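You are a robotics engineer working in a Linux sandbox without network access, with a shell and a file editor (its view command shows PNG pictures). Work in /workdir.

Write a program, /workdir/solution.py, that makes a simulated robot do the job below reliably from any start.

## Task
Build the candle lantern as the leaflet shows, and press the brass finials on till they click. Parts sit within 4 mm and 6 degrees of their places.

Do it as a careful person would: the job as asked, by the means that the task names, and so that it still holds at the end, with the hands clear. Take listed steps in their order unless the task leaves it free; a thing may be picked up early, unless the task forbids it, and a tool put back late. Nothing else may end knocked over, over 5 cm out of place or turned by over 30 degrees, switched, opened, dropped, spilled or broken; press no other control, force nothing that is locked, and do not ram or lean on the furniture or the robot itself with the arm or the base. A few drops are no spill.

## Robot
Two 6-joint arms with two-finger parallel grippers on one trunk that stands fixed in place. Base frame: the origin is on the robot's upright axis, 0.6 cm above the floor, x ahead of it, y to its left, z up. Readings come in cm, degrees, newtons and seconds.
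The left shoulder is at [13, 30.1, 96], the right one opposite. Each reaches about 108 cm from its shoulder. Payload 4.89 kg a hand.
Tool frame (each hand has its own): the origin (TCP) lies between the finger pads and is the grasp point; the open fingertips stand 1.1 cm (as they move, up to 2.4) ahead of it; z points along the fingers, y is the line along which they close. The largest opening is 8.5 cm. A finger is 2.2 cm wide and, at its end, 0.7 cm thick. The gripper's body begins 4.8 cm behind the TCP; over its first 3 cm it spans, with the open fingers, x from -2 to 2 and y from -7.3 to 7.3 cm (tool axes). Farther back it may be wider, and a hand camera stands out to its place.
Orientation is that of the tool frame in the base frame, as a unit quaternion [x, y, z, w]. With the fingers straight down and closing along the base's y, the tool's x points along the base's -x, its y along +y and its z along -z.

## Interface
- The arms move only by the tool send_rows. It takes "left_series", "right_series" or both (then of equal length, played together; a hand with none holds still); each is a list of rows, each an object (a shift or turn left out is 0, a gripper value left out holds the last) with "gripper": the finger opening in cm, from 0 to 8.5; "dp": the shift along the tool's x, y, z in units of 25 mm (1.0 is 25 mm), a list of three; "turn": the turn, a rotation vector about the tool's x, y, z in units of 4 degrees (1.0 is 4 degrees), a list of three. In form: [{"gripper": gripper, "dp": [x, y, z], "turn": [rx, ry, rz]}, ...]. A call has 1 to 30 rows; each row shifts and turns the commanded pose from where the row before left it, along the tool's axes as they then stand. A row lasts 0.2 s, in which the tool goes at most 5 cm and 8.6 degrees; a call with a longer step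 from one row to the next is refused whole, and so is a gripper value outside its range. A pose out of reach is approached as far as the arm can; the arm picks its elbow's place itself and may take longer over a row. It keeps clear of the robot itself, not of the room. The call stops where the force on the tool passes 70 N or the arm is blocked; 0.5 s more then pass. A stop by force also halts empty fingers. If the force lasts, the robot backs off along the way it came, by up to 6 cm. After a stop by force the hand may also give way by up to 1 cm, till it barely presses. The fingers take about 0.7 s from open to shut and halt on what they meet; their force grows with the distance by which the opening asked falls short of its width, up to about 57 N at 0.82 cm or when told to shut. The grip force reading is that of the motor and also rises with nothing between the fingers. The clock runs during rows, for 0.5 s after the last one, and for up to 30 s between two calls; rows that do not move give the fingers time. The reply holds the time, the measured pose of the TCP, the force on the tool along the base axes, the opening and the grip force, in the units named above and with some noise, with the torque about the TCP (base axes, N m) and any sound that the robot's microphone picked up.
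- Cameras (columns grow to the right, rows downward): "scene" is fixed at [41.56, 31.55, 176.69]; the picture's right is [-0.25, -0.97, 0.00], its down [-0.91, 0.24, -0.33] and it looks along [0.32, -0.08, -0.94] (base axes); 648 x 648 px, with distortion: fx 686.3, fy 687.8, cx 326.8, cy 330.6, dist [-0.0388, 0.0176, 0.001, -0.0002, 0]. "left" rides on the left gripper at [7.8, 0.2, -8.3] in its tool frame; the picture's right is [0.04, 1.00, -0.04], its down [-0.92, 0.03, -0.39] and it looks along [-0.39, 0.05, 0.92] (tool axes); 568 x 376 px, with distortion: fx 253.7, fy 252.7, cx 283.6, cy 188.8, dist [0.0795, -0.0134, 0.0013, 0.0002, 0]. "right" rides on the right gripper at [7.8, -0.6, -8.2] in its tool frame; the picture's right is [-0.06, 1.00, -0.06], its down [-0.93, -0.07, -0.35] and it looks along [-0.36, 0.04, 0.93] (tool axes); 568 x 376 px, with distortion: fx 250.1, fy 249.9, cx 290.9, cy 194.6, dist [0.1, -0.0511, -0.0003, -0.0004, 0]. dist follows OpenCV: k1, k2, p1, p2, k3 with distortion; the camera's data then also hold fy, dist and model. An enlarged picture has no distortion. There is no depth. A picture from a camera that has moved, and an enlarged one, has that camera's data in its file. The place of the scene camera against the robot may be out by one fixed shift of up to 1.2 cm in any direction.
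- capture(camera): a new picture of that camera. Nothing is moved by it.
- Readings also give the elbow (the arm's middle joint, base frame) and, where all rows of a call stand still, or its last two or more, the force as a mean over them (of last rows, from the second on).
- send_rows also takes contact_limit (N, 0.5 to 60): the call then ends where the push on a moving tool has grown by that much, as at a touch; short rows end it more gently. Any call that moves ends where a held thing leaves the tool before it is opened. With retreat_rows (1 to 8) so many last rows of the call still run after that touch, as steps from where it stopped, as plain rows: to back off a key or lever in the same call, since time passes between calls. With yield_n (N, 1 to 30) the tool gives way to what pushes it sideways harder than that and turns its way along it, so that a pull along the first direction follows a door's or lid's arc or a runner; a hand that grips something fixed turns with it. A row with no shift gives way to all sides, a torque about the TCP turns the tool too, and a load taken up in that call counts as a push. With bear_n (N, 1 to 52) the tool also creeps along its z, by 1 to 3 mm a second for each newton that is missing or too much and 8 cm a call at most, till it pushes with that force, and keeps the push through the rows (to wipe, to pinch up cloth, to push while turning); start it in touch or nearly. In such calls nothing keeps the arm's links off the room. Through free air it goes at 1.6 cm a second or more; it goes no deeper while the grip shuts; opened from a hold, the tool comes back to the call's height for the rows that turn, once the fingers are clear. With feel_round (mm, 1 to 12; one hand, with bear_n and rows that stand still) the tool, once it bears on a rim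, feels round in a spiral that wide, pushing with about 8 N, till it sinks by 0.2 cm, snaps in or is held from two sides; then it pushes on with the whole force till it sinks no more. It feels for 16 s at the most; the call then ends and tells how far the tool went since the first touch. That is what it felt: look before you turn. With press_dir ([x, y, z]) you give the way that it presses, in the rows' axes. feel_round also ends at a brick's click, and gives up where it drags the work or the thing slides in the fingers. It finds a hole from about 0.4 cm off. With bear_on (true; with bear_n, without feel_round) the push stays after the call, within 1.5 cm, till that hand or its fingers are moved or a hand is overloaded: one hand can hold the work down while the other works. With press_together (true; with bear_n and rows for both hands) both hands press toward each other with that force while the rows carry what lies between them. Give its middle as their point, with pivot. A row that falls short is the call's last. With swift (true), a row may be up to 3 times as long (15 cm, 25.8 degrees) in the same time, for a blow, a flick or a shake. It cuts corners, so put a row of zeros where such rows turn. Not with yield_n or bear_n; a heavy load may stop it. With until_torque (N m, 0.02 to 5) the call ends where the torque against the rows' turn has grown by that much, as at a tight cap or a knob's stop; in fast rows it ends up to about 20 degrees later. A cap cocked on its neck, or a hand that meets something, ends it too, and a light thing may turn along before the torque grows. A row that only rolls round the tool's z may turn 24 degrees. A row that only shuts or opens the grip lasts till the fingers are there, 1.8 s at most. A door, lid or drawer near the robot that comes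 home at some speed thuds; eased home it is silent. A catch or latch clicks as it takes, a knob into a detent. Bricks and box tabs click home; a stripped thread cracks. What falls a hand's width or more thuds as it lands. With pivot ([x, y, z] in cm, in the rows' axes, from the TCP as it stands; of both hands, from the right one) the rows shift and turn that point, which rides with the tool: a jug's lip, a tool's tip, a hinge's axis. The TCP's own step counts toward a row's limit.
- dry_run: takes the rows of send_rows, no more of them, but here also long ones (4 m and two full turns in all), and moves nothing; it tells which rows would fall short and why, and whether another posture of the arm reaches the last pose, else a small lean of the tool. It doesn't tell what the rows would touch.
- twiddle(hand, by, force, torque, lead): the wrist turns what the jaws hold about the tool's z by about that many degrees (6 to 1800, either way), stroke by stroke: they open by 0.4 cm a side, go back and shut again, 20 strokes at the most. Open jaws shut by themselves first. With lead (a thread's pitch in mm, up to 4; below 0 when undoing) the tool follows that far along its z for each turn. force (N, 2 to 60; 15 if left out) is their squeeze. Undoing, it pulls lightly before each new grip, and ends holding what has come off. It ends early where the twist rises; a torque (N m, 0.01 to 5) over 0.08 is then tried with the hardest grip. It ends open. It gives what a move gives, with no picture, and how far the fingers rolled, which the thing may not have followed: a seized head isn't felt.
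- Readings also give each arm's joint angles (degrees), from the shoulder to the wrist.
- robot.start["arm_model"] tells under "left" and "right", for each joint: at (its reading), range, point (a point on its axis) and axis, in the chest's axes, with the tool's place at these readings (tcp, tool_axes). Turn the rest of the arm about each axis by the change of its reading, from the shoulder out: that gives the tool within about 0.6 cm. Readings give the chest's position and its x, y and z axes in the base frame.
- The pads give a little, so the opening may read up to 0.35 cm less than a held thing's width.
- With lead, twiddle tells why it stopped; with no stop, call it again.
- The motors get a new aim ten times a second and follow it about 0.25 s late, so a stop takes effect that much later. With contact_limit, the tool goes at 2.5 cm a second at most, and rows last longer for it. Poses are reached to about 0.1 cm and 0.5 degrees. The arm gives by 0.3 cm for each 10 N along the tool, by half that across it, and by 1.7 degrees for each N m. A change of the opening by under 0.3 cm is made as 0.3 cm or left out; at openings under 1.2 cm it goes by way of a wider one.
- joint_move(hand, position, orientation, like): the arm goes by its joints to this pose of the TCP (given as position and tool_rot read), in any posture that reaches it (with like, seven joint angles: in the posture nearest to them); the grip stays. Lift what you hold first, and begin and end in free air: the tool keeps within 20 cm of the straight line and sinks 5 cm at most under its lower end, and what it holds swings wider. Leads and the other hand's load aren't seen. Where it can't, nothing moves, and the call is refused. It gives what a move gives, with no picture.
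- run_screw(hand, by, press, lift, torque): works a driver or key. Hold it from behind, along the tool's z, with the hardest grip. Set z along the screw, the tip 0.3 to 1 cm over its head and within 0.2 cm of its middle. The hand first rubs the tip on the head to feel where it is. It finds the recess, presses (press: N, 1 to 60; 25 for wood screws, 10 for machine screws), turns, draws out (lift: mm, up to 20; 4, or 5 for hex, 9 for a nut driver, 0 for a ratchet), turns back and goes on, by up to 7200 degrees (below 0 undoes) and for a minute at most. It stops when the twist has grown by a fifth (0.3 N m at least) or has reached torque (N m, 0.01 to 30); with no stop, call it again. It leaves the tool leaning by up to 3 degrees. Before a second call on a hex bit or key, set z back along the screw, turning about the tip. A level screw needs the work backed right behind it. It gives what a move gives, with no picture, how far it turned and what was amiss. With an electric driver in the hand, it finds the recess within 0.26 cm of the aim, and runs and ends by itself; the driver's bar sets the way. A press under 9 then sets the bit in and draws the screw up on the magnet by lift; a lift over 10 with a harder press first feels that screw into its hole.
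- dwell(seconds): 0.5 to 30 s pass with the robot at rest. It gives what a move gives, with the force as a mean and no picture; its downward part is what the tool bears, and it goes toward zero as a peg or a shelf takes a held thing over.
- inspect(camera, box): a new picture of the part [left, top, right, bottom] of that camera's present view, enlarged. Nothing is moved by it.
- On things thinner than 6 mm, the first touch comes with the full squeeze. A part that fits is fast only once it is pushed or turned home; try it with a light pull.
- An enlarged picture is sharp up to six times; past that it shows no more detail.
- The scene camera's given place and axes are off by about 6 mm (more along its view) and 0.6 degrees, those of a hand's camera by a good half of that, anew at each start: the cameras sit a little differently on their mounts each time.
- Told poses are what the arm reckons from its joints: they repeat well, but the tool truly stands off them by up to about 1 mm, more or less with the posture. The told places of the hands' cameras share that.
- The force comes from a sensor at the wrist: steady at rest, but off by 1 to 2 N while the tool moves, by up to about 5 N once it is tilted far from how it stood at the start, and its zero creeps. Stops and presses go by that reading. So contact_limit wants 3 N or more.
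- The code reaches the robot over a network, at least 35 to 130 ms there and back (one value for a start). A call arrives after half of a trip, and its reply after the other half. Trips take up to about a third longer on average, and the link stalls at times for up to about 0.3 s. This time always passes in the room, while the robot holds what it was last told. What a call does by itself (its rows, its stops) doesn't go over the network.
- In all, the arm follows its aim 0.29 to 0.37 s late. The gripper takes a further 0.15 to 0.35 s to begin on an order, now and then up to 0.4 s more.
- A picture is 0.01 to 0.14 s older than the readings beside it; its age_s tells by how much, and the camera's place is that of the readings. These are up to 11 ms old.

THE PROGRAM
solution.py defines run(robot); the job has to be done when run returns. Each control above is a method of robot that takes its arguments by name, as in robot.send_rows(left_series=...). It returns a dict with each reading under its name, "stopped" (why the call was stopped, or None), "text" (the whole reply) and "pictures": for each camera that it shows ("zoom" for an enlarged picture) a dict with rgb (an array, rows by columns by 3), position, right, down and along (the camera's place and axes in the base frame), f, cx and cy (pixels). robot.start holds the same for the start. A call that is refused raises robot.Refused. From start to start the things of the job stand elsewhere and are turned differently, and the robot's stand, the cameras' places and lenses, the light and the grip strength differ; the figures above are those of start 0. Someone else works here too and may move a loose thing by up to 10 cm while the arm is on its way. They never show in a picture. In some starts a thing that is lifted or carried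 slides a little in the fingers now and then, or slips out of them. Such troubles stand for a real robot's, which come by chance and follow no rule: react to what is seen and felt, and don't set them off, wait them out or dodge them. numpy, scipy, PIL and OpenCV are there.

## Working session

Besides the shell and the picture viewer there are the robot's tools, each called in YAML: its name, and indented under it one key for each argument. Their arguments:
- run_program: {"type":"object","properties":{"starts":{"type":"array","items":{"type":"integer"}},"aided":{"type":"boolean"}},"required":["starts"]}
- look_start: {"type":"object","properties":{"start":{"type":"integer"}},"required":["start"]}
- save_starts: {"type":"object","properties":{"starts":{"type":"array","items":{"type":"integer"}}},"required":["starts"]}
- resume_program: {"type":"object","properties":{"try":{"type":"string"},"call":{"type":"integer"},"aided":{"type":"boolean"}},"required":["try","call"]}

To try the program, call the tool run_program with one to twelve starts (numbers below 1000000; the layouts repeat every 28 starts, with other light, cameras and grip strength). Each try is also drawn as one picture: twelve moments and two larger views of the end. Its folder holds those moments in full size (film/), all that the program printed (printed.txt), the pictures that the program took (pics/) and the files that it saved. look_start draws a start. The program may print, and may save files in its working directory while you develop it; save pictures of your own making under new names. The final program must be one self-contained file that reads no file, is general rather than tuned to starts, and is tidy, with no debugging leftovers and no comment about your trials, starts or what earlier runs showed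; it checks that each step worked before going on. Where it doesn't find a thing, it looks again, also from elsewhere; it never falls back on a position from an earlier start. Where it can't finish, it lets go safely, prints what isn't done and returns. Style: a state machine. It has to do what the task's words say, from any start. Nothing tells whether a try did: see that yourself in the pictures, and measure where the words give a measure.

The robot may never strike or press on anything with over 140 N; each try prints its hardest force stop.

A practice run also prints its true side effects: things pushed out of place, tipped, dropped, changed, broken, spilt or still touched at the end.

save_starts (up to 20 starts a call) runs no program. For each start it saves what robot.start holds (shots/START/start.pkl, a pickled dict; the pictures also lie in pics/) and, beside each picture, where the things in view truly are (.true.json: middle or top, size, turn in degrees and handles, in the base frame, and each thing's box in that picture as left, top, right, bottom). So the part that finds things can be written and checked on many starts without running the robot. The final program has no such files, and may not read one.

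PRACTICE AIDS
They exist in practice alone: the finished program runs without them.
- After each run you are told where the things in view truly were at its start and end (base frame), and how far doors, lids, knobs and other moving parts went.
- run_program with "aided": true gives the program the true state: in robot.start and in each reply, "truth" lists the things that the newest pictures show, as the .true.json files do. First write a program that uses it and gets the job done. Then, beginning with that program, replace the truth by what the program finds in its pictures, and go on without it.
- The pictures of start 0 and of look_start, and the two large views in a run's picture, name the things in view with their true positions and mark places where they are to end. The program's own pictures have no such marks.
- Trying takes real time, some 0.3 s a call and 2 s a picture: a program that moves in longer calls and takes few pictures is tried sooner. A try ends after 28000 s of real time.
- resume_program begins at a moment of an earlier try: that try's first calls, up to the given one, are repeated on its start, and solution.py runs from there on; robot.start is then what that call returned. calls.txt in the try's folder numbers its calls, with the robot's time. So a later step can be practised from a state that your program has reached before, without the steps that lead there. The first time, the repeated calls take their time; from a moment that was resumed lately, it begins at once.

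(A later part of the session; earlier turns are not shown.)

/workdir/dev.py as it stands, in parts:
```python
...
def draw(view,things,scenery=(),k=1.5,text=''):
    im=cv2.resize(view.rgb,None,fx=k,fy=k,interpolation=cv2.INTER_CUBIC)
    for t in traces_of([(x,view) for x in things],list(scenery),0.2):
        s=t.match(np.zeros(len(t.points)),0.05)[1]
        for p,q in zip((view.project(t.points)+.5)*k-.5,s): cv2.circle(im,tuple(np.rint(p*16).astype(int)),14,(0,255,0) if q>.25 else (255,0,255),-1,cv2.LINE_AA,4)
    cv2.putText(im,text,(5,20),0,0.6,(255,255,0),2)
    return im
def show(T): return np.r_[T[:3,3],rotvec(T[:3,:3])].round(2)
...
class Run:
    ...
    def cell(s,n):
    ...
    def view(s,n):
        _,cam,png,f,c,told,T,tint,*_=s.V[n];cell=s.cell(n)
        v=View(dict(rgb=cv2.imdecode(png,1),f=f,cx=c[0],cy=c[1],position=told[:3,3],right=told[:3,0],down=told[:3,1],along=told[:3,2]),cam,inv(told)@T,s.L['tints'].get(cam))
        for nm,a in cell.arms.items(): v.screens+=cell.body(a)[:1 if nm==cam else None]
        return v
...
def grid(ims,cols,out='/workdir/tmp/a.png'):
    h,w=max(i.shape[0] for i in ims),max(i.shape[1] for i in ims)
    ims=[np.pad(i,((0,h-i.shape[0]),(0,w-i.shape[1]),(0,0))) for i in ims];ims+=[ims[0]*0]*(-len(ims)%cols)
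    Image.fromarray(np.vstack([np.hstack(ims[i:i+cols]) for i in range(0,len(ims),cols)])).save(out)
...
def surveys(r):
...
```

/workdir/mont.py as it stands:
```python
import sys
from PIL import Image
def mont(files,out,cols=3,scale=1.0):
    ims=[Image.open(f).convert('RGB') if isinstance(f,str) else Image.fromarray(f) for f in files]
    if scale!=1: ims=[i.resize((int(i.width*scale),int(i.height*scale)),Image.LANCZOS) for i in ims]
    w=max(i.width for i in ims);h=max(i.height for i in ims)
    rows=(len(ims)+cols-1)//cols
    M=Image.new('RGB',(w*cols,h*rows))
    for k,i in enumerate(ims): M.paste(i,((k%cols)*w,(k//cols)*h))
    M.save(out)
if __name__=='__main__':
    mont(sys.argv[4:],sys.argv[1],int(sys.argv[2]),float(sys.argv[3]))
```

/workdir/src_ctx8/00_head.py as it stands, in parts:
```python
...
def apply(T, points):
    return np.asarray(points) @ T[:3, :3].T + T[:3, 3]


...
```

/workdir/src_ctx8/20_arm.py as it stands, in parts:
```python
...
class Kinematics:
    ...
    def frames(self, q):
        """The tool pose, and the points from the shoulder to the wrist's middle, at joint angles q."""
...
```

run_program:
  starts: [126,41,28,143,144]

```text
start 126: the program ran to its end; ended at 704 s after 388 calls; force stops 0; side effects: none; picture: runs/032_start126/film.png
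truly, at the start (base frame, cm): grooved post middle [81.3, 55.3, 84.6], turned 97.0 degrees; grooved post middle [82.0, 49.6, 84.6], turned -84.0 degrees; grooved post middle [75.1, 54.5, 84.6], turned -170.0 degrees; grooved post middle [75.8, 48.8, 84.6], turned -86.0 degrees; teal slat middle [64.0, 49.5, 80.3], turned -83.0 degrees; teal slat middle [71.4, 50.1, 80.3], turned -69.0 degrees; teal slat middle [74.6, -2.9, 80.3], turned 97.0 degrees; teal slat middle [87.4, -1.3, 80.3], turned 97.0 degrees; red slat middle [84.2, -1.7, 80.3], turned -83.0 degrees; red slat middle [79.7, -1.7, 80.3], turned 97.0 degrees; red slat middle [77.8, -2.5, 80.3], turned 97.0 degrees; red slat middle [90.6, -0.9, 80.3], turned -83.0 degrees; pillar candle middle [84.9, 61.6, 81.8], turned -71.0 degrees; lantern top middle [69.4, 8.8, 82.5], turned 39.0 degrees; brass finial middle [68.4, 42.7, 79.1], turned 16.0 degrees; brass finial middle [69.6, 33.7, 79.1], turned -131.0 degrees
truly, at the end (base frame, cm): grooved post middle [75.5, 30.6, 84.8], turned 9.0 degrees; grooved post middle [85.3, 32.1, 84.8], turned -81.0 degrees; grooved post middle [77.0, 20.8, 84.8], turned 98.0 degrees; grooved post middle [86.8, 22.3, 84.8], turned -81.0 degrees; teal slat middle [81.9, 21.6, 82.6], turned -171.0 degrees; teal slat middle [80.4, 31.4, 82.6], turned 9.0 degrees; teal slat middle [86.1, 27.2, 82.6], turned 99.0 degrees; teal slat middle [76.2, 25.8, 82.6], turned 99.0 degrees; red slat middle [86.0, 27.3, 86.9], turned -81.0 degrees; red slat middle [80.4, 31.4, 86.9], turned -172.0 degrees; red slat middle [76.3, 25.7, 86.9], turned 99.0 degrees; red slat middle [81.9, 21.5, 86.9], turned 9.0 degrees; pillar candle middle [81.2, 26.5, 84.1], turned -137.0 degrees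; lantern top middle [81.2, 26.5, 92.6], turned -82.0 degrees; brass finial middle [86.8, 22.3, 91.4], turned 73.0 degrees; brass finial middle [75.5, 30.6, 91.4], turned -163.0 degrees
tiers [ 0.029 -0.073]
The lantern is built, and all four finials clicked.
t 704 n 388 cpu 97

start 41: the program ran to its end; ended at 867 s after 429 calls; force stops 0; side effects: none; picture: runs/032_start41/film.png
truly, at the start (base frame, cm): grooved post middle [96.4, 25.0, 83.7], turned 77.0 degrees; grooved post middle [95.0, 19.3, 83.7], turned 77.0 degrees; grooved post middle [90.2, 26.4, 83.7], turned 77.0 degrees; grooved post middle [88.9, 20.7, 83.7], turned 77.0 degrees; teal slat middle [72.6, -29.5, 79.3], turned -103.0 degrees; teal slat middle [79.1, -31.0, 79.3], turned 77.0 degrees; teal slat middle [69.4, -28.7, 79.3], turned 77.0 degrees; teal slat middle [78.5, 25.9, 79.3], turned -104.0 degrees; red slat middle [82.3, -31.7, 79.3], turned 77.0 degrees; red slat middle [75.8, -31.6, 79.3], turned 73.0 degrees; red slat middle [85.6, -32.5, 79.3], turned -103.0 degrees; red slat middle [81.8, 24.1, 79.3], turned -108.0 degrees; pillar candle middle [72.7, 27.7, 80.8], turned 130.0 degrees; lantern top middle [69.2, -14.9, 81.6], turned 92.0 degrees; brass finial middle [94.4, 30.3, 78.1], turned -152.0 degrees; brass finial middle [75.3, 4.2, 78.1], turned 139.0 degrees
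truly, at the end (base frame, cm): grooved post middle [82.0, 3.3, 83.9], turned 78.0 degrees; grooved post middle [91.9, 1.1, 83.9], turned 77.0 degrees; grooved post middle [79.8, -6.6, 83.9], turned -13.0 degrees; grooved post middle [89.7, -8.8, 83.9], turned 78.0 degrees; teal slat middle [80.8, -1.7, 81.6], turned 77.0 degrees; teal slat middle [90.8, -3.9, 81.6], turned -103.0 degrees; teal slat middle [87.0, 2.1, 81.6], turned 167.0 degrees; teal slat middle [84.7, -7.7, 81.6], turned 167.0 degrees; red slat middle [90.8, -3.9, 86.0], turned -102.0 degrees; red slat middle [80.9, -1.7, 86.0], turned -103.0 degrees; red slat middle [87.0, 2.2, 86.0], turned -13.0 degrees; red slat middle [84.7, -7.8, 86.0], turned 167.0 degrees; pillar candle middle [85.8, -2.8, 83.2], turned 118.0 degrees; lantern top middle [85.8, -2.8, 91.9], turned -103.0 degrees; brass finial middle [82.0, 3.3, 90.6], turned -157.0 degrees; brass finial middle [79.8, -6.6, 90.6], turned 176.0 degrees
tiers [ 0.04  -0.075]
The lantern is built, and all four finials clicked.
t 867 n 429 cpu 123

start 28: the program ran to its end; ended at 879 s after 438 calls; force stops 0; side effects: standing picture tipped; standing picture on the floor; standing picture was pushed out of place; picture: runs/032_start28/film.png
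truly, at the start (base frame, cm): grooved post middle [89.4, 44.8, 83.0], turned 87.0 degrees; grooved post middle [89.1, 39.1, 83.0], turned 87.0 degrees; grooved post middle [83.2, 45.1, 83.0], turned 88.0 degrees; grooved post middle [82.9, 39.4, 83.0], turned 174.0 degrees; teal slat middle [72.0, 42.4, 78.6], turned -94.0 degrees; teal slat middle [82.5, -10.1, 78.6], turned 87.0 degrees; teal slat middle [72.8, -11.6, 78.6], turned 87.0 degrees; teal slat middle [88.9, -11.9, 78.6], turned -93.0 degrees; red slat middle [76.9, 42.6, 78.6], turned -93.0 degrees; red slat middle [79.2, -11.4, 78.6], turned 87.0 degrees; red slat middle [76.0, -11.2, 78.6], turned 87.0 degrees; red slat middle [85.7, -11.7, 78.6], turned -93.0 degrees; pillar candle middle [90.4, 30.5, 80.2], turned 78.0 degrees; lantern top middle [72.8, 3.4, 80.9], turned 58.0 degrees; brass finial middle [82.7, 32.3, 77.5], turned 129.0 degrees; brass finial middle [69.6, 21.5, 77.5], turned 83.0 degrees
truly, at the end (base frame, cm): grooved post middle [79.2, 11.7, 83.2], turned -1.0 degrees; grooved post middle [89.3, 21.3, 83.2], turned 89.0 degrees; grooved post middle [79.5, 21.6, 83.2], turned -2.0 degrees; grooved post middle [89.0, 11.4, 83.2], turned 178.0 degrees; teal slat middle [84.1, 11.6, 80.9], turned 178.0 degrees; teal slat middle [84.4, 21.4, 80.9], turned 178.0 degrees; teal slat middle [89.2, 16.4, 80.9], turned 88.0 degrees; teal slat middle [79.3, 16.7, 80.9], turned -92.0 degrees; red slat middle [84.1, 11.6, 85.2], turned 178.0 degrees; red slat middle [84.4, 21.4, 85.2], turned 178.0 degrees; red slat middle [89.2, 16.3, 85.2], turned 88.0 degrees; red slat middle [79.3, 16.6, 85.2], turned 88.0 degrees; pillar candle middle [84.2, 16.6, 82.5], turned 76.0 degrees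; lantern top middle [84.2, 16.5, 90.9], turned -92.0 degrees; brass finial middle [79.2, 11.7, 89.6], turned 155.0 degrees; brass finial middle [89.0, 11.4, 89.6], turned -127.0 degrees
tiers [ 0.034 -0.069]
168 pick: stopped in row 23 (right hand): the arm was blocked (forearm on something outside); the commanded pose is now the measured one
190 pick: stopped in row 12 (right hand): the arm was blocked (forearm on something outside); the commanded pose is now the measured one
The lantern is built, and all four finials clicked.
t 879 n 438 cpu 138

start 143: the program ran to its end; ended at 840 s after 412 calls; force stops 0; side effects: none; picture: runs/032_start143/film.png
truly, at the start (base frame, cm): grooved post middle [93.5, 29.5, 83.3], turned 84.0 degrees; grooved post middle [92.6, 23.9, 83.3], turned 81.0 degrees; grooved post middle [87.5, 30.5, 83.3], turned 81.0 degrees; grooved post middle [86.6, 24.9, 83.3], turned 81.0 degrees; teal slat middle [74.2, -24.7, 79.0], turned -99.0 degrees; teal slat middle [83.7, -26.3, 79.0], turned -99.0 degrees; teal slat middle [77.4, -25.2, 79.0], turned -99.0 degrees; teal slat middle [80.9, 28.6, 79.0], turned 81.0 degrees; red slat middle [80.5, -25.7, 79.0], turned -99.0 degrees; red slat middle [69.3, -24.4, 79.0], turned -104.0 degrees; red slat middle [86.9, -26.8, 79.0], turned -99.0 degrees; red slat middle [77.7, 29.2, 79.0], turned 81.0 degrees; pillar candle middle [88.2, 43.9, 78.1], turned 173.0 degrees; lantern top middle [71.3, -10.6, 81.2], turned 160.0 degrees; brass finial middle [88.2, 18.7, 77.8], turned 124.0 degrees; brass finial middle [72.7, -1.3, 77.8], turned -50.0 degrees
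truly, at the end (base frame, cm): grooved post middle [81.2, 7.7, 83.5], turned -10.0 degrees; grooved post middle [90.9, 6.1, 83.5], turned 81.0 degrees; grooved post middle [79.6, -2.0, 83.5], turned -9.0 degrees; grooved post middle [89.3, -3.6, 83.5], turned 81.0 degrees; teal slat middle [86.0, 6.9, 81.3], turned -10.0 degrees; teal slat middle [90.1, 1.2, 81.3], turned 81.0 degrees; teal slat middle [80.4, 2.8, 81.3], turned 81.0 degrees; teal slat middle [84.4, -2.8, 81.3], turned -9.0 degrees; red slat middle [80.3, 2.9, 85.6], turned 81.0 degrees; red slat middle [90.1, 1.3, 85.6], turned 81.0 degrees; red slat middle [86.1, 6.9, 85.6], turned -9.0 degrees; red slat middle [84.4, -2.8, 85.6], turned -9.0 degrees; pillar candle middle [85.2, 2.1, 82.8], turned -56.0 degrees; lantern top middle [85.3, 2.0, 91.3], turned -99.0 degrees; brass finial middle [81.2, 7.7, 90.0], turned 163.0 degrees; brass finial middle [89.3, -3.6, 90.0], turned -121.0 degrees
tiers [ 0.048 -0.08 ]
The lantern is built, and all four finials clicked.
t 840 n 412 cpu 114

start 144: the program ran to its end; ended at 772 s after 406 calls; force stops 0; side effects: none; picture: runs/032_start144/film.png
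truly, at the start (base frame, cm): grooved post middle [86.5, 47.2, 84.6], turned 92.0 degrees; grooved post middle [86.7, 41.3, 84.6], turned 88.0 degrees; grooved post middle [80.0, 46.9, 84.6], turned -84.0 degrees; grooved post middle [80.3, 41.0, 84.6], turned 92.0 degrees; teal slat middle [91.4, -12.0, 80.1], turned 92.0 degrees; teal slat middle [70.4, 43.6, 80.1], turned 92.0 degrees; teal slat middle [77.9, -12.5, 80.1], turned 92.0 degrees; teal slat middle [88.0, -12.1, 80.1], turned 92.0 degrees; red slat middle [81.3, -12.4, 80.1], turned -88.0 degrees; red slat middle [75.5, 42.6, 80.1], turned -81.0 degrees; red slat middle [74.6, -12.6, 80.1], turned -88.0 degrees; red slat middle [84.7, -12.2, 80.1], turned 92.0 degrees; pillar candle middle [66.0, 42.6, 81.7], turned 2.0 degrees; lantern top middle [70.0, 2.3, 82.4], turned 116.0 degrees; brass finial middle [90.2, 34.7, 78.9], turned 166.0 degrees; brass finial middle [68.4, 29.9, 78.9], turned -172.0 degrees
truly, at the end (base frame, cm): grooved post middle [78.8, 11.9, 84.8], turned 3.0 degrees; grooved post middle [89.1, 12.4, 84.8], turned 93.0 degrees; grooved post middle [78.3, 22.2, 84.8], turned -177.0 degrees; grooved post middle [88.6, 22.7, 84.8], turned 93.0 degrees; teal slat middle [78.6, 17.1, 82.5], turned 92.0 degrees; teal slat middle [83.9, 12.1, 82.5], turned 3.0 degrees; teal slat middle [88.9, 17.6, 82.5], turned 93.0 degrees; teal slat middle [83.5, 22.4, 82.5], turned -177.0 degrees; red slat middle [83.5, 22.5, 87.0], turned 2.0 degrees; red slat middle [83.9, 12.1, 87.0], turned -177.0 degrees; red slat middle [88.9, 17.6, 87.0], turned -88.0 degrees; red slat middle [78.6, 17.1, 87.0], turned 92.0 degrees; pillar candle middle [83.8, 17.3, 84.1], turned -19.0 degrees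; lantern top middle [83.7, 17.4, 92.9], turned 93.0 degrees; brass finial middle [78.3, 22.2, 91.6], turned 177.0 degrees; brass finial middle [78.8, 11.9, 91.6], turned 177.0 degrees
tiers [ 0.042 -0.074]
The lantern is built, and all four finials clicked.
t 772 n 406 cpu 104
```

View /workdir/runs/032_start28/film.png

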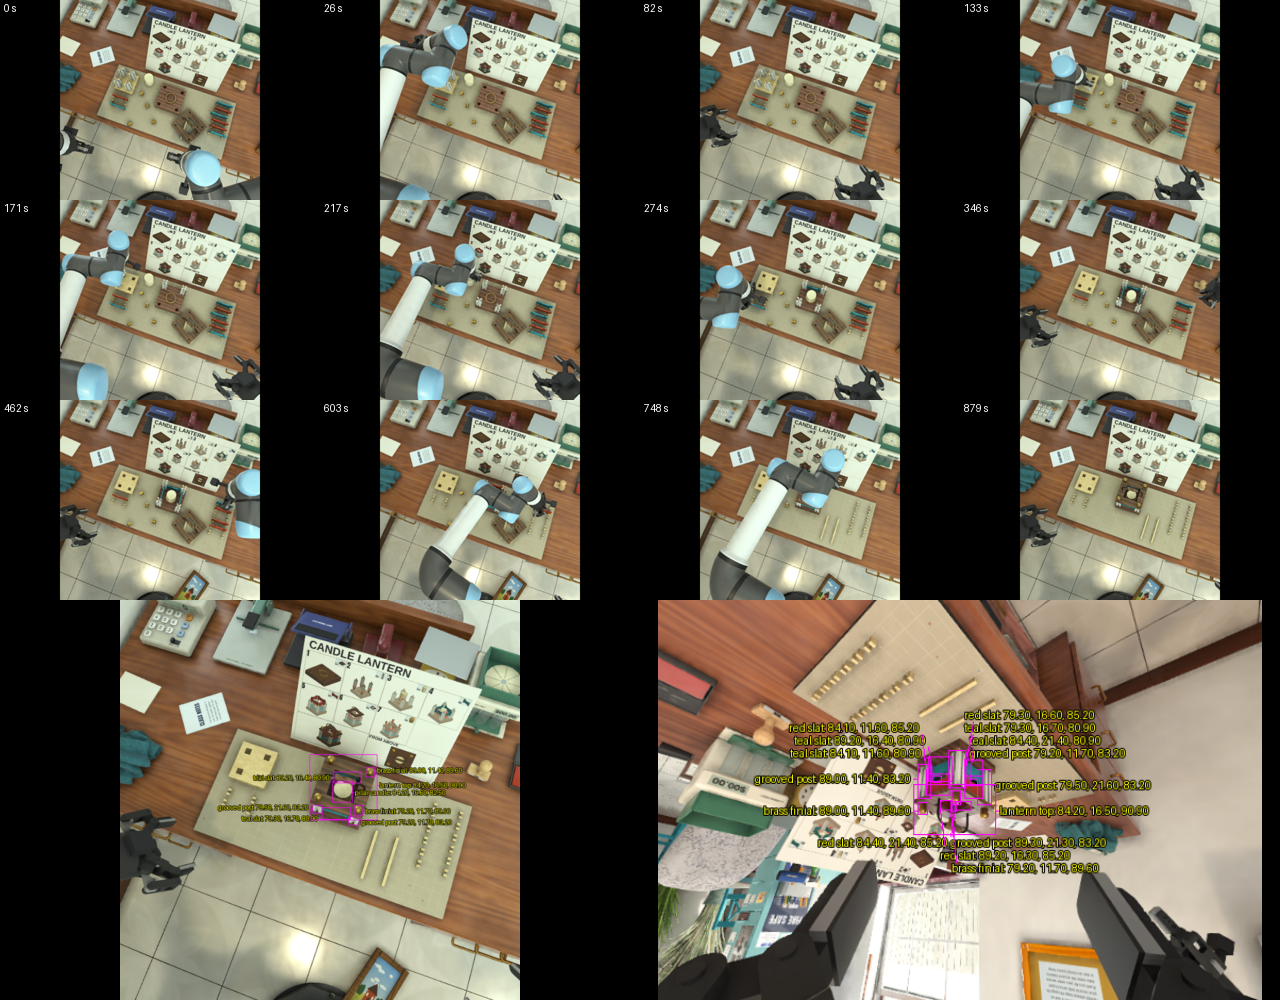

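```bash
cd /workdir && cat src/40_cell.py src/20_arm.py
```

```text
# ---------------------------------------------------------------- the workplace: looking and moving in it

@functools.cache
def link(length, radius, overhang):
    return Solid([(rod(-overhang * EZ, (length + overhang) * EZ, radius), "")], spacing=5)


@functools.cache
def probes(solid):
    """Points about 0.8 cm apart that stand for a solid in tests of clearance."""
    points = np.vstack([solid.edges[solid.edges[:, 12] > 0, :3], solid.skin[:, :3]])
    corners = solid.vertices[np.unique(np.rint(solid.vertices / 0.2), axis=0, return_index=True)[1]]
    return np.vstack([corners, points[np.unique(np.rint(points / 0.8), axis=0, return_index=True)[1]]])


def distances(points, things, within):
    """Each point's distance from the nearest of the things, up to within."""
    return np.min([t.solid.distance(apply(inv(t.T), points), within) for t in things], axis=0).clip(None, within)


def clearance(points, radii, things, within=1.5):
    """The least distance between some balls and some things, up to within."""
    least = within
    for thing in things:
        near = np.linalg.norm(points - thing.middle, axis=1) - radii < thing.solid.radius + least
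        if near.any():
            size = np.broadcast_to(radii, len(points))[near]
            distances = thing.solid.distance(apply(inv(thing.T), points[near]), size + max(least, 0))
            least = min(least, (distances - size).min())
    return float(least)


class Cell:
    """The robot, its cameras and what is known of the things around it."""

    LINK_RADII = (6.5, 6.5, 5.0, 5.5, 5.5)

    def __init__(self, robot):
        self.robot = robot
        self.arms = {name: Arm(robot, name) for name in HANDS}
        self.lenses = robot.start["pictures"]
        self.mounts = {name: inv(arm.at) @ camera_pose(self.lenses[name]) for name, arm in self.arms.items()}
        self.corrections = {name: np.eye(4) for name in self.lenses}
        self.mat_tints = {}
        self.onlookers = ()    # the cameras that were calibrated from afar
        self.random = np.random.default_rng(0)
        self.kit = Kit()
        self.mat = None        # frame on the mat, under the base as first found; x points to the leaflet
        self.ground = []       # the desk and the mat
        self.fields = []       # distances to the holders and to the clutter on the desk
        self.fixtures = []     # the leaflet and the posts' rack
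        self.built = []        # the base and the parts that are in it
        self.loose = []        # the parts still to go in
        self.misgrips = []     # the tool poses at which the fingers lately failed to take a part

    @property
    def base(self):
        return self.built[0]

    @property
    def table(self):
        return self.mat[2, 3]

    def things(self, but=None):
        return [t for t in self.fixtures + self.built + self.loose if t is not but]

    def other(self, arm):
        return self.arms["left" if arm.name == "right" else "right"]

    # -- the robot's own body

    def hand(self, arm):
        """The fingers as they stand, and what they hold."""
        held = [] if arm.load is None else [arm.load.at(arm.at @ arm.load.T)]
        return [Thing(fingers(round(min(arm.width, 8.5), 1)), arm.at, fuzz=0.08)] + held

    def body(self, arm):
        """The arm and its hand as they stand."""
        things = self.hand(arm) + [Thing(link(14, 4.6, 0), arm.at @ pose(-24.5 * EZ)),
                                   Thing(link(3, 2.6, 0), arm.at @ self.mounts[arm.name] @ pose(-4 * EZ))]
        joints = arm.kin.frames(arm.joints)[1]
        for a, b, radius in zip(joints, joints[1:], self.LINK_RADII):
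            things.append(Thing(link(round(np.linalg.norm(b - a)), radius, 6), pose(a, turn_onto(EZ, b - a))))
        return things

    def balls(self, arm, T):
        """Balls that cover the arm and the hand camera, from the gripper's body back."""
        points = [apply(T, [-13.5 * EZ, -17 * EZ, -20.5 * EZ, -26 * EZ, (5, 0, -11.3),
                            apply(self.mounts[arm.name], -1.5 * EZ)])]
        radii = [4.4, 4.6, 5.0, 5.5, 1.5, 2.7]
        joints = arm.kin.frames(arm.kin.joints(T))[1]
        for a, b, radius in zip(joints, joints[1:], self.LINK_RADII):
            points.append(np.linspace(a, b, math.ceil(np.linalg.norm(b - a) / 5) + 1))
            radii += [radius] * len(points[-1])
        return np.vstack(points), np.array(radii)

    def hand_room(self, T, width, things, within=1.5):
        """How far the fingers stay clear of the things and the fields at tool pose T."""
        hand = Thing(fingers(round(width, 1)), T)
        least = self.part_room(hand, things, within)
        near = [apply(t.T, probes(t.solid)) for t in things
                if t.kind in self.kit.solids and np.linalg.norm(t.middle - T[:3, 3]) < t.solid.radius + 9]
        return clearance(np.vstack(near), 0.0, [hand], least) if near else least

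    def part_room(self, part, things, within=1.5):
        points = apply(part.T, probes(part.solid))
        return min([clearance(points, 0.0, things, within)] + [f.distance(points).min() for f in self.fields])

    def arm_room(self, arm, T, things, within=1.5):
        """How far the arm and its camera stay clear of the things, the ground and the fields at tool pose T."""
        if not arm.kin.allows(arm.kin.joints(T)):
            return -np.inf
        centres, radii = self.balls(arm, T)
        return min([clearance(centres, radii + 0.3, things + self.ground, within)]
                   + [(f.distance(centres) - radii).min() for f in self.fields])

    def room(self, arm, T, width, things, load=None, within=1.5):
        """How far the arm, its fingers and its load (a thing in the tool frame) stay clear at tool pose T."""
        least = self.arm_room(arm, T, things, within)
        if least > -np.inf:
            least = self.hand_room(T, width, things + self.ground, least)
            if load is not None:
                least = self.part_room(load.at(T @ load.T), things + self.ground, least)
        return least

    def trespass(self, arm, T):
        """How far the arm, at tool poses T, reaches into the space beside the mat, where tall things may stand."""
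        x, y, z = np.moveaxis(apply(inv(self.mat), arm.kin.outposts(T)), -1, 0)
        return (np.min([x - DESK[0][0], abs(y) - FLANK, TALLEST - z], axis=0).max(0) + max(self.LINK_RADII)).clip(0)

    def bulk(self, arm, T, extra=3):
        """The arm with its tool at T, thicker than it is by so much."""
        joints = np.vstack([arm.kin.frames(arm.kin.joints(T))[1], T[:3, 3]])
        return [Thing(link(round(np.linalg.norm(b - a)), radius + extra, 5 + extra), pose(a, turn_onto(EZ, b - a)))
                for a, b, radius in zip(joints, joints[1:], self.LINK_RADII + (8.0,))]

    def obstacles(self, arm, extra=3):
        return self.things() + self.bulk(self.other(arm), self.other(arm).at, extra)

    # -- moving

    def route(self, arm, A, B, width, things, load=None, snug=0.2):
        """The rows of a free way from A to B: up, across and down. None if there is none."""
        def free(path, least):
            return all(self.room(arm, T, width, things, load, max(least, 0) + 0.1) >= least for T in path)

        tight = [min(self.room(arm, T, width, things, load) - 0.12, snug) for T in (A, B)]
        low, high = sorted((A[2, 3], B[2, 3]))
        heights = [max(low, self.table + 13)] + [max(high, self.table + 13) + rise for rise in (0, 3, 6, 10, 14, 19)]
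        for (spare, pull), height in itertools.product(((2, 0), (2, 10), (1, 0), (1, 12), (1, 25)), heights):
            up, down = (arm.climb(T, max(height - T[2, 3], 0)) for T in (A, B))
            if not free([up[-1], down[-1]], spare):
                continue
            across = arm.swing(up[-1], down[-1], pull)
            if (free(across[2::4], spare) and free(thinned([up[-1]] + across, 2.2), spare)
                    and free(up[1:], tight[0]) and free(down[1:], tight[1])):
                legs = (thinned(up, 2.5)[:len(up) - 1], across, thinned(down[::-1], 2.5)[:len(down) - 1])
                return [T for leg in legs for T in leg + leg[-1:]]
        return None

    def travel(self, arm, T, opening=8.5):
        """Takes the hand to pose T through free air; empty fingers go to the opening once they are clear."""
        for extra, snug in ((3, 0.2), (3, -0.05), (-1, -0.05)):
            path = self.route(arm, arm.aim, T, min(arm.width, opening), self.obstacles(arm, extra), arm.load, snug)
            if path:
                break
        else:
            raise Setback(f"the {arm.name} hand has no free way")
        clear = int(np.argmax([min(P[2, 3], self.table + 22) for P in path]))
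        stopped = arm.follow(path + [T], None if arm.load else opening, clear)
        arm.aim = arm.at.copy()
        if stopped:
            raise Setback(stopped)

    def vantage(self, arm, target, distance, direction=EZ, near=None):
        """A free tool pose whose camera sees the target from that far, as nearly as it can from that direction."""
        mount, options = self.mounts[arm.name], []
        outward = heading(target - arm.kin.origin)
        near = arm.joints if near is None else near
        for lean, side, roll in itertools.product((0, 12, 24, 36, 48), (0, -40, 40, -80, 80), range(-120, 121, 30)):
            R = tool_down(outward + roll, lean, outward + side)
            T = pose(target - R @ apply(mount, distance * EZ), R)
            q = arm.kin.joints(T)
            if arm.kin.allows(q, 6, 24) and (lean or not side):
                options.append((angle_between(-R @ mount[:3, 2], direction) + 0.06 * abs(q - near)[3:].sum(), T))
        for _, T in sorted(options, key=lambda option: option[0]):
            if self.room(arm, T, 8.5, self.things(), within=2.5) >= 2.5:
                return T
        return None

    def watch_poses(self, arm):
        """Where an idle hand can wait: before the desk's edge and to its own side, with the lantern in view."""
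        mount, target = self.mounts[arm.name], self.mat[:3, 3] + 8 * EZ
        for distance, aside in itertools.chain(itertools.product((54, 64, 76), (42, 32, 52)),
                                               itertools.product((76, 90, 100), (64, 52, 76))):
            toward = heading(self.mat[:3, 0]) - arm.kin.side * aside
            R = tool_down(toward, 55 + distance / 8 - angle_between(mount[:3, 2], EZ), toward)
            T = pose(target - R @ apply(mount, distance * EZ), R)
            if arm.kin.strain(T) < np.inf:
                yield T

    def park(self, arm, work=()):
        """Has a hand wait where it is out of the way of the other, which is going to the poses of its work."""
        other = self.other(arm)
        swept = [self.balls(other, T) for W in [other.at, *work]
                 for T in other.climb(W, max(self.table + 30 - W[2, 3], 0))[::4]]
        centres, radii = (np.concatenate(part) for part in zip(*swept))
        places = [T for T in self.watch_poses(arm) if clearance(centres, radii, self.bulk(arm, T), 3) >= 3]
        if not places:
            raise Setback(f"the {arm.name} hand has no place to wait")
        if all(gap(arm.at, T)[0] > 3 for T in places[:6]):
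            self.travel(arm, places[0])

    def take_up(self, arm, work):
        """Makes this the working arm."""
        self.park(self.other(arm), work)

    def go(self, arm, T, opening=8.5):
        self.take_up(arm, [T])
        self.travel(arm, T, opening)

    # -- looking

    def look(self, camera, points=None, margin=1.0):
        """An enlarged picture that holds the points with a margin, or all that the camera sees."""
        lens = self.lenses[camera]
        full = np.array(lens["rgb"].shape[1::-1], float)
        low, high = np.zeros(2), full
        if points is not None:
            T = self.arms[camera].at @ self.mounts[camera] if camera in self.arms else camera_pose(lens)
            p = apply(inv(T @ self.corrections[camera]), points)
            depth = np.maximum(p[:, 2:], 1.0)
            xy = np.vstack([(p[:, :2] - margin) / depth, (p[:, :2] + margin) / depth]).clip(-1.2, 1.2)
            pixels = (xy * lens["f"] + (lens["cx"], lens["cy"])).clip(0, full)
            size = full * np.clip((np.ptp(pixels, axis=0) / full).max(), 1 / 6, 1)
            low = ((pixels.min(0) + pixels.max(0) - size) / 2).clip(0, full - size)
            high = low + size
        reply = self.robot.inspect(camera=camera, box=np.rint([*low, *high]).astype(int).tolist())
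        view = View(reply["pictures"]["zoom"], camera, self.corrections[camera], self.mat_tints.get(camera))
        for arm in self.arms.values():
            view.screens += self.hand(arm) if arm.name == camera else self.body(arm)
        LOG.view(self, view)  #DEV
        return view

    def patch(self, x, y, height=8.0):
        """The corners of a space above the mat."""
        return apply(self.mat, block(x, y, (0, height)))


def outline(things):
    return np.vstack([apply(t.T, t.solid.vertices) for t in things])


# ---------------------------------------------------------------- arms

class Kinematics:
    """Closed-form kinematics of one arm, elbow up, with the link lengths of its arm_model."""

    def __init__(self, model, chest):
        points = np.array(model["point"]) + chest
        self.origin = points[0]
        self.side = 1.0 if model["axis"][0][2] < 0 else -1.0
        across, fifth = np.array(model["axis"][1]), np.array(model["axis"][5])
        points[6] = points[5] + fifth * ((points[6] - points[5]) @ fifth)
        flat = points - np.outer(points @ across, across)
        self.offset = float((points[6] - points[0]) @ across)
        self.upper, self.fore, self.wrist = (float(np.linalg.norm(flat[b] - flat[a]))
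                                             for a, b in ((1, 3), (3, 4), (4, 6)))
        self.tool = float(np.linalg.norm(np.array(model["tcp"]) + chest - points[6]))
        self.limits = np.delete(np.array(model["range"], float), 2, axis=0)

    def solve(self, T, bend):
        """For tool poses T: the joint angles, and the level shift that leaves the elbow bent by so much."""
        (xx, xy, xz), _, (zx, zy, zz), _ = np.moveaxis(T[..., :3, :], (-1, -2), (0, 1))
        wx, wy, wz = np.moveaxis(T[..., :3, 3] - self.tool * T[..., :3, 2] - self.origin, -1, 0)
        phi = np.arctan2(wy, wx) - np.arcsin((self.offset / np.hypot(wx, wy)).clip(-1, 1))
        c, s = np.cos(phi), np.sin(phi)
        zu, zv, xu, xv = zx * c + zy * s, zy * c - zx * s, xx * c + xy * s, xy * c - xx * s
        pitch = np.arctan2(zu, -zz)
        au, az = np.cos(pitch), np.sin(pitch)
        pu, pz = wx * c + wy * s - self.wrist * au, wz - self.wrist * az
        squares, product = self.upper ** 2 + self.fore ** 2, 2 * self.upper * self.fore
        elbow = np.arccos(((pu * pu + pz * pz - squares) / product).clip(-1, 1))
        lift = np.arctan2(pu, pz) - np.arctan2(self.fore * np.sin(elbow), self.upper + self.fore * np.cos(elbow))
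        roll = np.arctan2(az * zv * xu + (au * zz - az * zu) * xv - au * zv * xz, -(au * xu + az * xz))
        q = np.stack([-self.side * phi, lift, elbow, lift + elbow + pitch,
                      np.pi / 2 + self.side * np.arcsin(zv.clip(-1, 1)), self.side * roll], -1)
        excess = pu - np.sqrt((squares + product * math.cos(math.radians(bend)) - pz * pz).clip(0))
        return np.degrees(q), -np.stack([c, s, 0 * c], -1) * excess.clip(0)[..., None]

    def joints(self, T):
        return self.solve(T, 0)[0]

    def allows(self, q, margin=1.5, bend=7.0):
        """Whether joint angles keep off the joints' limits and off the postures in which the arm locks."""
        inside = ((q > self.limits[:, 0] + margin) & (q < self.limits[:, 1] - margin)).all(-1)
        lift, fore = np.radians(q[..., 1]), np.radians(q[..., 1] + q[..., 2])
        out = self.upper * np.sin(lift) + self.fore * np.sin(fore) + self.wrist * np.cos(np.radians(q[..., 3]) - fore)
        folded = 148 + 12 * np.sin(np.radians(q[..., 5] - 57)) ** 2 - 0.5 * (q[..., 3] - 240).clip(0)  # hand meets arm
        return (inside & (q[..., 2] > bend) & (out > 8 + margin)
                & (q[..., 4] > 14 + margin) & (q[..., 4] < folded - 1 - margin / 2))

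    def strain(self, T):
        """How awkward tool poses are: 0 where they are easy, infinite where nothing is left for corrections."""
        q = self.joints(T)
        cost = (0.5 * (34 - q[..., 2]).clip(0) + 0.5 * (abs(q[..., 4] - 90) - 45).clip(0)
                + 0.02 * abs(q[..., 5]) + 0.5 * (q[..., 1] + q[..., 2] - q[..., 3] - 30).clip(0))
        return np.where(self.allows(q, 6, 17), cost, np.inf)

    def nearest(self, T):
        """The pose itself, or the same drawn in toward the shoulder till it is within reach."""
        return shifted(T, self.solve(T, 12)[1])

    def outposts(self, T):
        """For tool poses T: the wrist's middle, and two points of the forearm near it."""
        q = np.radians(self.joints(T))[..., None]
        out = np.cos(q[..., 0, :]) * EX - self.side * np.sin(q[..., 0, :]) * EY
        upper, fore = (np.sin(a) * out + np.cos(a) * EZ for a in (q[..., 1, :], q[..., 1, :] + q[..., 2, :]))
        return [T[..., :3, 3] - self.tool * T[..., :3, 2]] + [
            self.origin + self.upper * upper + share * self.fore * fore for share in (0.6, 1.0)]

    def frames(self, q):
        """The tool pose, and the points from the shoulder to the wrist's middle, at joint angles q."""
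        phi, lift, fore = np.radians([-self.side * q[0], q[1], q[1] + q[2]])
        pitch, swing = math.radians(q[3]) - fore, math.radians(self.side * (q[4] - 90))
        u, v = np.array([math.cos(phi), math.sin(phi), 0]), np.array([-math.sin(phi), math.cos(phi), 0])
        elbow = self.origin + self.upper * (math.sin(lift) * u + math.cos(lift) * EZ)
        knuckle = elbow + self.fore * (math.sin(fore) * u + math.cos(fore) * EZ)
        a = math.cos(pitch) * u + math.sin(pitch) * EZ
        aside = self.offset * v
        middle = knuckle + aside + self.wrist * a
        z = math.cos(swing) * (math.sin(pitch) * u - math.cos(pitch) * EZ) + math.sin(swing) * v
        x = rot(-z, self.side * q[5]) @ -a
        T = pose(middle + self.tool * z, np.column_stack([x, np.cross(z, x), z]))
        return T, np.array([self.origin + aside, elbow + aside, elbow, knuckle, knuckle + aside, middle])


class Arm:
    """One arm: turns tool poses into rows and checks that they were reached."""

    def __init__(self, robot, name):
        self.robot, self.name = robot, name
        self.kin = Kinematics(robot.start["arm_model"][name], np.array(robot.start["chest position"]))
        self.load = None  # the part in the fingers, in the tool's frame
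        self.clicks = 0
        self.note(robot.start)
        self.aim = self.at.copy()
        self.opening = min(self.width, 8.5)

    def note(self, reply):
        self.reply = reply
        self.at = pose(reply[self.name + "_position"],
                       Rotation.from_quat(reply[self.name + "_tool_rot"]).as_matrix())
        self.width = reply[self.name + "_width"]
        self.joints = np.delete(reply[self.name + "_joint angles"], 2)
        self.force = np.array(reply.get(self.name + "_mean force", reply[self.name + "_force"]))
        self.clicks += any(sound in str(reply.get("heard")) for sound in ("snap", "click"))

    def send(self, rows, **options):
        try:
            self.note(self.robot.send_rows(**{self.name + "_series": rows}, **options))
        except self.robot.Refused as refusal:
            raise Setback(f"a move of the {self.name} arm was refused: {refusal}") from refusal
        LOG.call(self, rows, options)  #DEV
        stopped = self.reply["stopped"]
        if self.load and ("left the tool" in str(stopped) or self.width < self.opening + 0.12):
            self.load, self.aim = None, self.at.copy()
            raise Setback("the part slipped out of the fingers")
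        return stopped

    def follow(self, path, opening=None, from_row=0, **options):
        """Runs through the poses of path. Returns why it stopped early, or None."""
        rows, here = [], self.aim
        for T in path:
            step = inv(here) @ T
            rows.append({"dp": (step[:3, 3] / 2.5).round(6).tolist(),
                         "turn": (rotvec(step[:3, :3]) / 4).round(6).tolist()})
            here = T
        if opening is not None:
            self.opening = rows[from_row]["gripper"] = float(np.clip(opening, 0, 8.5))
        if self.load and len(rows) > 11 and not options and LOG.fresh and LOG.dice(self).random() < LOG.INJECT.get(self.load.kind, 0):  #DEV
            k = LOG.dice(self).integers(0, min(len(rows), LOG.LATEST) - 4); rows = rows[:k + 5]; rows[k]['gripper'] = self.width + 0.9; LOG.say('INJECT', self.load.kind, k); LOG.INJECT[self.load.kind] *= LOG.DECAY; LOG.fresh = False; self.load = None  #DEV
            self.send(rows); self.aim = self.at.copy(); raise Setback('INJECTED drop')  #DEV
        for first in range(0, len(rows), 30):
            stopped = self.send(rows[first:first + 30], **options)
            if stopped:
                self.aim = self.at.copy()
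                return stopped
            self.aim = path[min(first + 30, len(path)) - 1].copy()
            dist, angle = gap(self.aim, self.at)
            if not options and (dist > 2.0 or angle > 6):
                self.aim = self.at.copy()
                raise Setback(f"the {self.name} arm fell short by {dist:.1f} cm and {angle:.0f} degrees")
        return None

    def swing(self, A, B, pull=0.0):
        """Poses from A to B that turn the tool as the joints allow, bowed toward the shoulder by pull."""
        qa, qb = self.kin.joints(np.array([A, B]))
        path = [A]
        for t in np.linspace(0, 1, 3 + round(gap(A, B)[0] / 2 + pull + abs(qa - qb).max() / 3))[1:-1]:
            p = A[:3, 3] + (B[:3, 3] - A[:3, 3]) * t
            p += pull * math.sin(math.pi * t) * unit((self.kin.origin - p) * (1, 1, 0))
            path.append(self.kin.nearest(pose(p, self.kin.frames(qa + (qb - qa) * t)[0][:3, :3])))
        return thinned(path + [B])

    def climb(self, A, rise):
        """Poses from A (included) upward: straight, as far as the reach allows."""
        return [A] + [self.kin.nearest(shifted(A, z * EZ)) for z in np.linspace(0, rise, math.ceil(rise) + 1)[1:]]

    def grip(self, opening):
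        self.follow([self.aim], opening)
        return self.width


def thinned(path, step=4.4, turn=7.8):
    """Poses along a path (its first left out), evenly spaced so that each row keeps within its limits."""
    rows = np.cumsum([0] + [max(np.divide(gap(A, B), (step, turn))) + 1e-6 for A, B in zip(path, path[1:])])
    places = np.interp(np.linspace(0, rows[-1], math.ceil(rows[-1]) + 1)[1:-1], rows, np.arange(len(path)))
    return [blend(path[int(place)], path[int(place) + 1], place % 1) for place in places] + path[-1:]
```

```bash
cd /workdir && awk '$1>=150 && $1<=215' runs/032_start28/log.txt | cut -c1-260 | grep -v "lantern\|refit" ; sed -n '165,170p;188,192p' runs/032_start28/calls.txt | cut -c1-250
```

```text
150 298 PLAN cpu 55
150 298 move left teal teal [18.06, 1.1] [18.0, 1.1] [21.0, 67.0, 36.0, 109.0, 73.0, -71.0] [6.0, 44.0, 79.0, 141.0, 91.0, 4.0] [-0.48, 0.0, 2.85, 0.0, 162.0, 0.0]
150 298 PICK cpu 56
151 301    > right 5  [46.42, -9.52, 112.88] w 8.53 F [0.2, 0.3, -0.4]  
152 306    > left 23  [82.53, -8.62, 85.03] w 1.68 F [-0.4, 0.8, 0.0]  
153 306   colour 0.92 0.75
154 308    > left 2  [82.61, -8.51, 85.1] w 1.68 F [-0.2, 1.2, -0.6]  
155 310    > left 10 {'contact_limit': 6.0} [82.53, -9.65, 81.54] w 1.68 F [-0.4, 0.8, -0.2]  
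156 312    > left 1  [82.53, -9.64, 81.55] w 0.55 F [-0.4, 0.7, 0.0]  
157 314    > left 4  [82.53, -9.65, 83.25] w 0.55 F [-0.2, 1.1, -0.8]  
157 314 CARRY cpu 56
158 319    > left 24  [83.7, 21.56, 95.1] w 0.55 F [-0.4, 0.4, 0.9]  
160 319 PUT cpu 56
161 321    > left 3  [83.8, 21.51, 93.06] w 0.55 F [0.0, 0.4, 1.2]  
162 326    > left 20 {'contact_limit': 6.0} [83.82, 21.43, 84.69] w 0.55 F [-0.2, 0.4, 0.9]  
162 326 put [-0.07, -0.05, 0.07] [0.11, 0.3]
163 327    > left 1  [83.83, 21.44, 84.71] w 1.68 F [-0.3, 0.3, 1.0]  
164 329    > left 5  [82.64, 21.48, 88.18] w 1.68 F [-0.2, 0.7, 0.6]  
164 329 CHECK cpu 56
166 329 PLAN cpu 57
166 329 move right teal teal [18.17, 1.1] [18.0, 1.1] [6.0, 60.0, 49.0, 114.0, 72.0, -81.0] [26.0, 67.0, 32.0, 108.0, 74.0, -61.0] [-0.48, 0.0, 2.85, 0.0, 162.0, 0.0]
166 329 PICK cpu 59
167 337    > left 20  [58.45, 41.71, 108.46] w 8.53 F [-1.5, 0.9, 0.3]  
168 343    > right 25  [89.18, -13.51, 92.37] w 1.68 F [0.0, -0.9, 0.0]  {'stopped': 'stopped in row 23 (right hand): the arm was blocked (forearm on something outside); the commanded
168 343 SETBACK stopped in row 23 (right hand): the arm was blocked (forearm on something outside); the commanded pose is now the measured one
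168 343 RECOVER cpu 59
169 346    > right 7 {'contact_limit': 15.0} [89.2, -13.5, 98.64] w 1.68 F [-0.1, -0.2, 0.5]  
169 346 SURVEY cpu 59
170 349    > right 11  [54.01, -3.91, 109.23] w 8.47 F [-0.2, 1.1, -0.2]  
171 353    > left 14  [83.43, 51.63, 107.16] w 8.53 F [-1.0, 1.7, 2.8]  
173 356    > left 9  [82.36, 51.92, 100.71] w 8.53 F [0.1, 0.1, 0.1]  
175 358    > left 6  [72.99, 38.86, 100.09] w 8.53 F [-0.5, -0.0, 0.6]  
177 360    > left 6  [71.98, 25.52, 100.24] w 8.53 F [-0.7, 0.1, 0.6]  
179 362    > left 6  [75.28, 10.21, 100.65] w 8.53 F [-0.7, 0.4, 0.3]  
181 365    > left 11  [58.68, 41.89, 108.23] w 8.53 F [-1.1, 1.0, 0.4]  
182 370    > right 19  [77.22, -19.63, 108.97] w 8.47 F [0.2, 0.5, -0.4]  
184 372    > right 6  [77.2, -4.76, 101.73] w 8.47 F [0.4, 0.7, -0.3]  
186 377    > right 20  [54.03, -4.06, 109.12] w 8.47 F [0.3, 1.0, -0.5]  
189 377   freer top 0.83 0.83 [0.0, -0.0, -0.0, -0.01, -0.02, -0.0]
189 377   freer teal 0.82 0.82 [-0.0, -0.0, 0.0, -0.06, 0.32, 0.09]
189 377   freer red 0.82 0.82 [0.0, -0.0, -0.0, 0.03, -0.22, 0.04]
189 377   freer red 0.79 0.79 [0.01, 0.0, -0.01, 0.04, -0.24, -0.05]
189 377   freer red 0.85 0.85 [-0.0, 0.0, 0.03, -0.04, 0.07, -0.01]
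189 377   freer finial 0.82 0.86 [0.0, -0.08, -0.04, -8.9, 0.41, 9.69]
189 377   freer finial 0.86 0.85 [-0.0, 0.06, -0.0, 0.11, -0.13, 26.32]
189 377 stock 10 [] []
189 377 PREPARE cpu 78
189 377 PLAN cpu 78
189 377 move right teal teal [18.39, 1.1] [18.0, 1.1] [6.0, 60.0, 49.0, 113.0, 72.0, -81.0] [26.0, 67.0, 32.0, 108.0, 74.0, -61.0] [-0.48, 0.0, 2.85, 0.0, 162.0, 0.0]
189 377 PICK cpu 81
190 401    > right 15  [87.92, -12.73, 93.52] w 1.68 F [0.5, -0.7, -0.3]  {'stopped': 'stopped in row 12 (right hand): the arm was blocked (forearm on something outside); the commanded
190 401 SETBACK stopped in row 12 (right hand): the arm was blocked (forearm on something outside); the commanded pose is now the measured one
190 401 RECOVER cpu 81
191 404    > right 6 {'contact_limit': 15.0} [87.92, -12.69, 98.6] w 1.68 F [-0.3, -0.1, 0.3] thud {'heard': 'thud'}
191 404 SURVEY cpu 81
192 407    > right 11  [54.02, -3.84, 109.12] w 8.53 F [0.1, 0.8, -0.2]  
193 411    > left 14  [83.43, 51.73, 107.21] w 8.53 F [-0.8, 1.7, 3.3]  
195 414    > left 9  [70.33, 36.44, 108.49] w 8.53 F [-0.8, 0.2, 1.7]  
197 416    > left 6  [63.33, 25.21, 108.5] w 8.53 F [-0.6, 0.4, 1.7]  
199 418    > right 5  [51.47, -15.63, 112.9] w 8.53 F [0.0, 0.6, -0.1]  
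200 420    > left 8  [61.46, 10.12, 108.49] w 8.53 F [-0.0, 0.6, 2.7]  
202 422    > right 8  [63.4, -36.95, 116.87] w 8.53 F [0.2, -0.5, 0.3]  
203 424    > left 6  [57.82, -6.74, 105.4] w 8.53 F [-1.0, 0.1, 3.4]  
205 428    > left 15  [58.58, 41.89, 108.12] w 8.53 F [-0.7, 0.9, 1.1]  
206 432    > right 16  [72.69, -15.88, 106.58] w 8.53 F [3.2, 0.2, -2.4]  
208 435    > right 8  [60.43, -13.95, 106.89] w 8.53 F [1.1, 1.8, -1.4]  
210 439    > right 14  [54.09, -3.96, 109.07] w 8.53 F [0.3, 1.2, -0.6]  
213 439   freer top 0.86 0.86 [0.0, 0.0, -0.0, 0.01, -0.05, -0.01]
213 439   freer teal 0.83 0.83 [0.0, -0.0, 0.0, 0.03, -0.31, -0.14]
213 439   freer red 0.82 0.83 [-0.0, 0.0, 0.01, 0.12, 0.21, -0.02]
213 439   freer red 0.82 0.82 [0.0, 0.0, -0.01, 0.03, 0.05, 0.03]
213 439   freer red 0.87 0.87 [0.0, 0.0, -0.01, -0.01, -0.13, -0.03]
213 439   freer red 0.85 0.86 [0.03, -0.03, -0.1, -0.06, 0.11, 0.02]
213 439   freer finial 0.86 0.86 [-0.02, 0.04, -0.0, -0.52, 0.5, 0.37]
213 439 stock 10 [] []
214 462    > right 20  [86.92, -6.9, 100.22] w 8.53 F [0.7, 0.4, -0.4]  
165 329.2 s inspect
166 329.3 s inspect
167 336.9 s send_rows
168 343.1 s send_rows
169 346.4 s send_rows
170 349.4 s send_rows
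188 377.0 s inspect
189 377.1 s inspect
190 401.4 s send_rows
191 404.2 s send_rows
192 407.2 s send_rows
```

```bash
cd /workdir && grep -n "FLANK\|TALLEST\|DESK" src/*.py | cut -c1-220; cat > tmp/pk.py <<'E'
from dev import *
r=Run('032_start28')
print([(n,v[1]) for n,v in r.V.items() if n<40])
b,c,views=next(surveys(r))
c=r.cell(166)
arm=c.arms['right']
J=arm.kin.frames(np.array([6,60,49,114,72,-81.]))[1]
print(apply(inv(c.mat),J)); print(show(c.mat))
ims=[draw(v,[],[],1 if v.camera!='scene' else 376/648,v.camera) for v in views if v.camera=='right' or v is views[-3]]
ims+= [draw(r.view(n),[],[],1,str(n)) for n in r.V if n<20 and r.V[n][1]=='right'][:3]
grid(ims,3)
E
./py tmp/pk.py
```

```text
src/00_head.py:25:FLANK, TALLEST = 44, 36  # other things may stand from so far to the side of the base on, and be so tall
src/40_cell.py:130:        return (np.min([x - DESK[0][0], abs(y) - FLANK, TALLEST - z], axis=0).max(0) + max(self.LINK_RADII)).clip(0)
src/50_setup.py:4:DESK_HEIGHT = 77.0  # only where the search for the base begins; the cameras measure the true height
src/50_setup.py:5:DESK = (-42, 70), (-120, 120)  # ranges of x and y about the base within which the arms keep above the desk
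src/50_setup.py:71:    cell.ground = [slab(cell, *DESK, (-40, 0))]
src/50_setup.py:79:            base = find_base(view, cell.kit, DESK_HEIGHT + cell.kit.base_height)
src/50_setup.py:82:                base.T = shifted(base.T, sight * (DESK_HEIGHT + cell.kit.base_height - base.T[2, 3]) / sight[2])
src/60_survey.py:349:            Field(survey, clutter, ((-22, 30), (-76, 76), (0.6, TALLEST)), 0.8, 3, flank)]
src/80_steps.py:29:            point, flank = apply(cell.mat, (x, y, 0)), abs(y) > FLANK
src/80_steps.py:91:        cell.ground = [slab(cell, *DESK, (-40, -MAT_THICKNESS)), slab(cell, *measure_mat(survey), (-2, 0))]
src/80_steps.py:92:    cell.fields = map_surroundings(survey, FLANK + 4 * attempt)
[(1, 'scene'), (4, 'left'), (5, 'left'), (8, 'left'), (9, 'left'), (11, 'left'), (12, 'left'), (14, 'scene'), (15, 'right'), (16, 'right'), (17, 'scene'), (18, 'left'), (19, 'right'), (21, 'left'), (23, 'left'), (25, 'left'), (27, 'left'), (30, 'left'), (33, 'right'), (35, 'right'), (37, 'scene'), (38, 'scene'), (39, 'scene')]
[[-77.086 -49.145  19.369]
 [-40.717 -43.484  40.62 ]
 [-38.657 -56.722  40.62 ]
 [ -2.03  -51.021  27.856]
 [ -4.091 -37.783  27.856]
 [  5.753 -36.251  28.728]]
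[84.04 16.59 76.62  0.    0.   -2.85]
```

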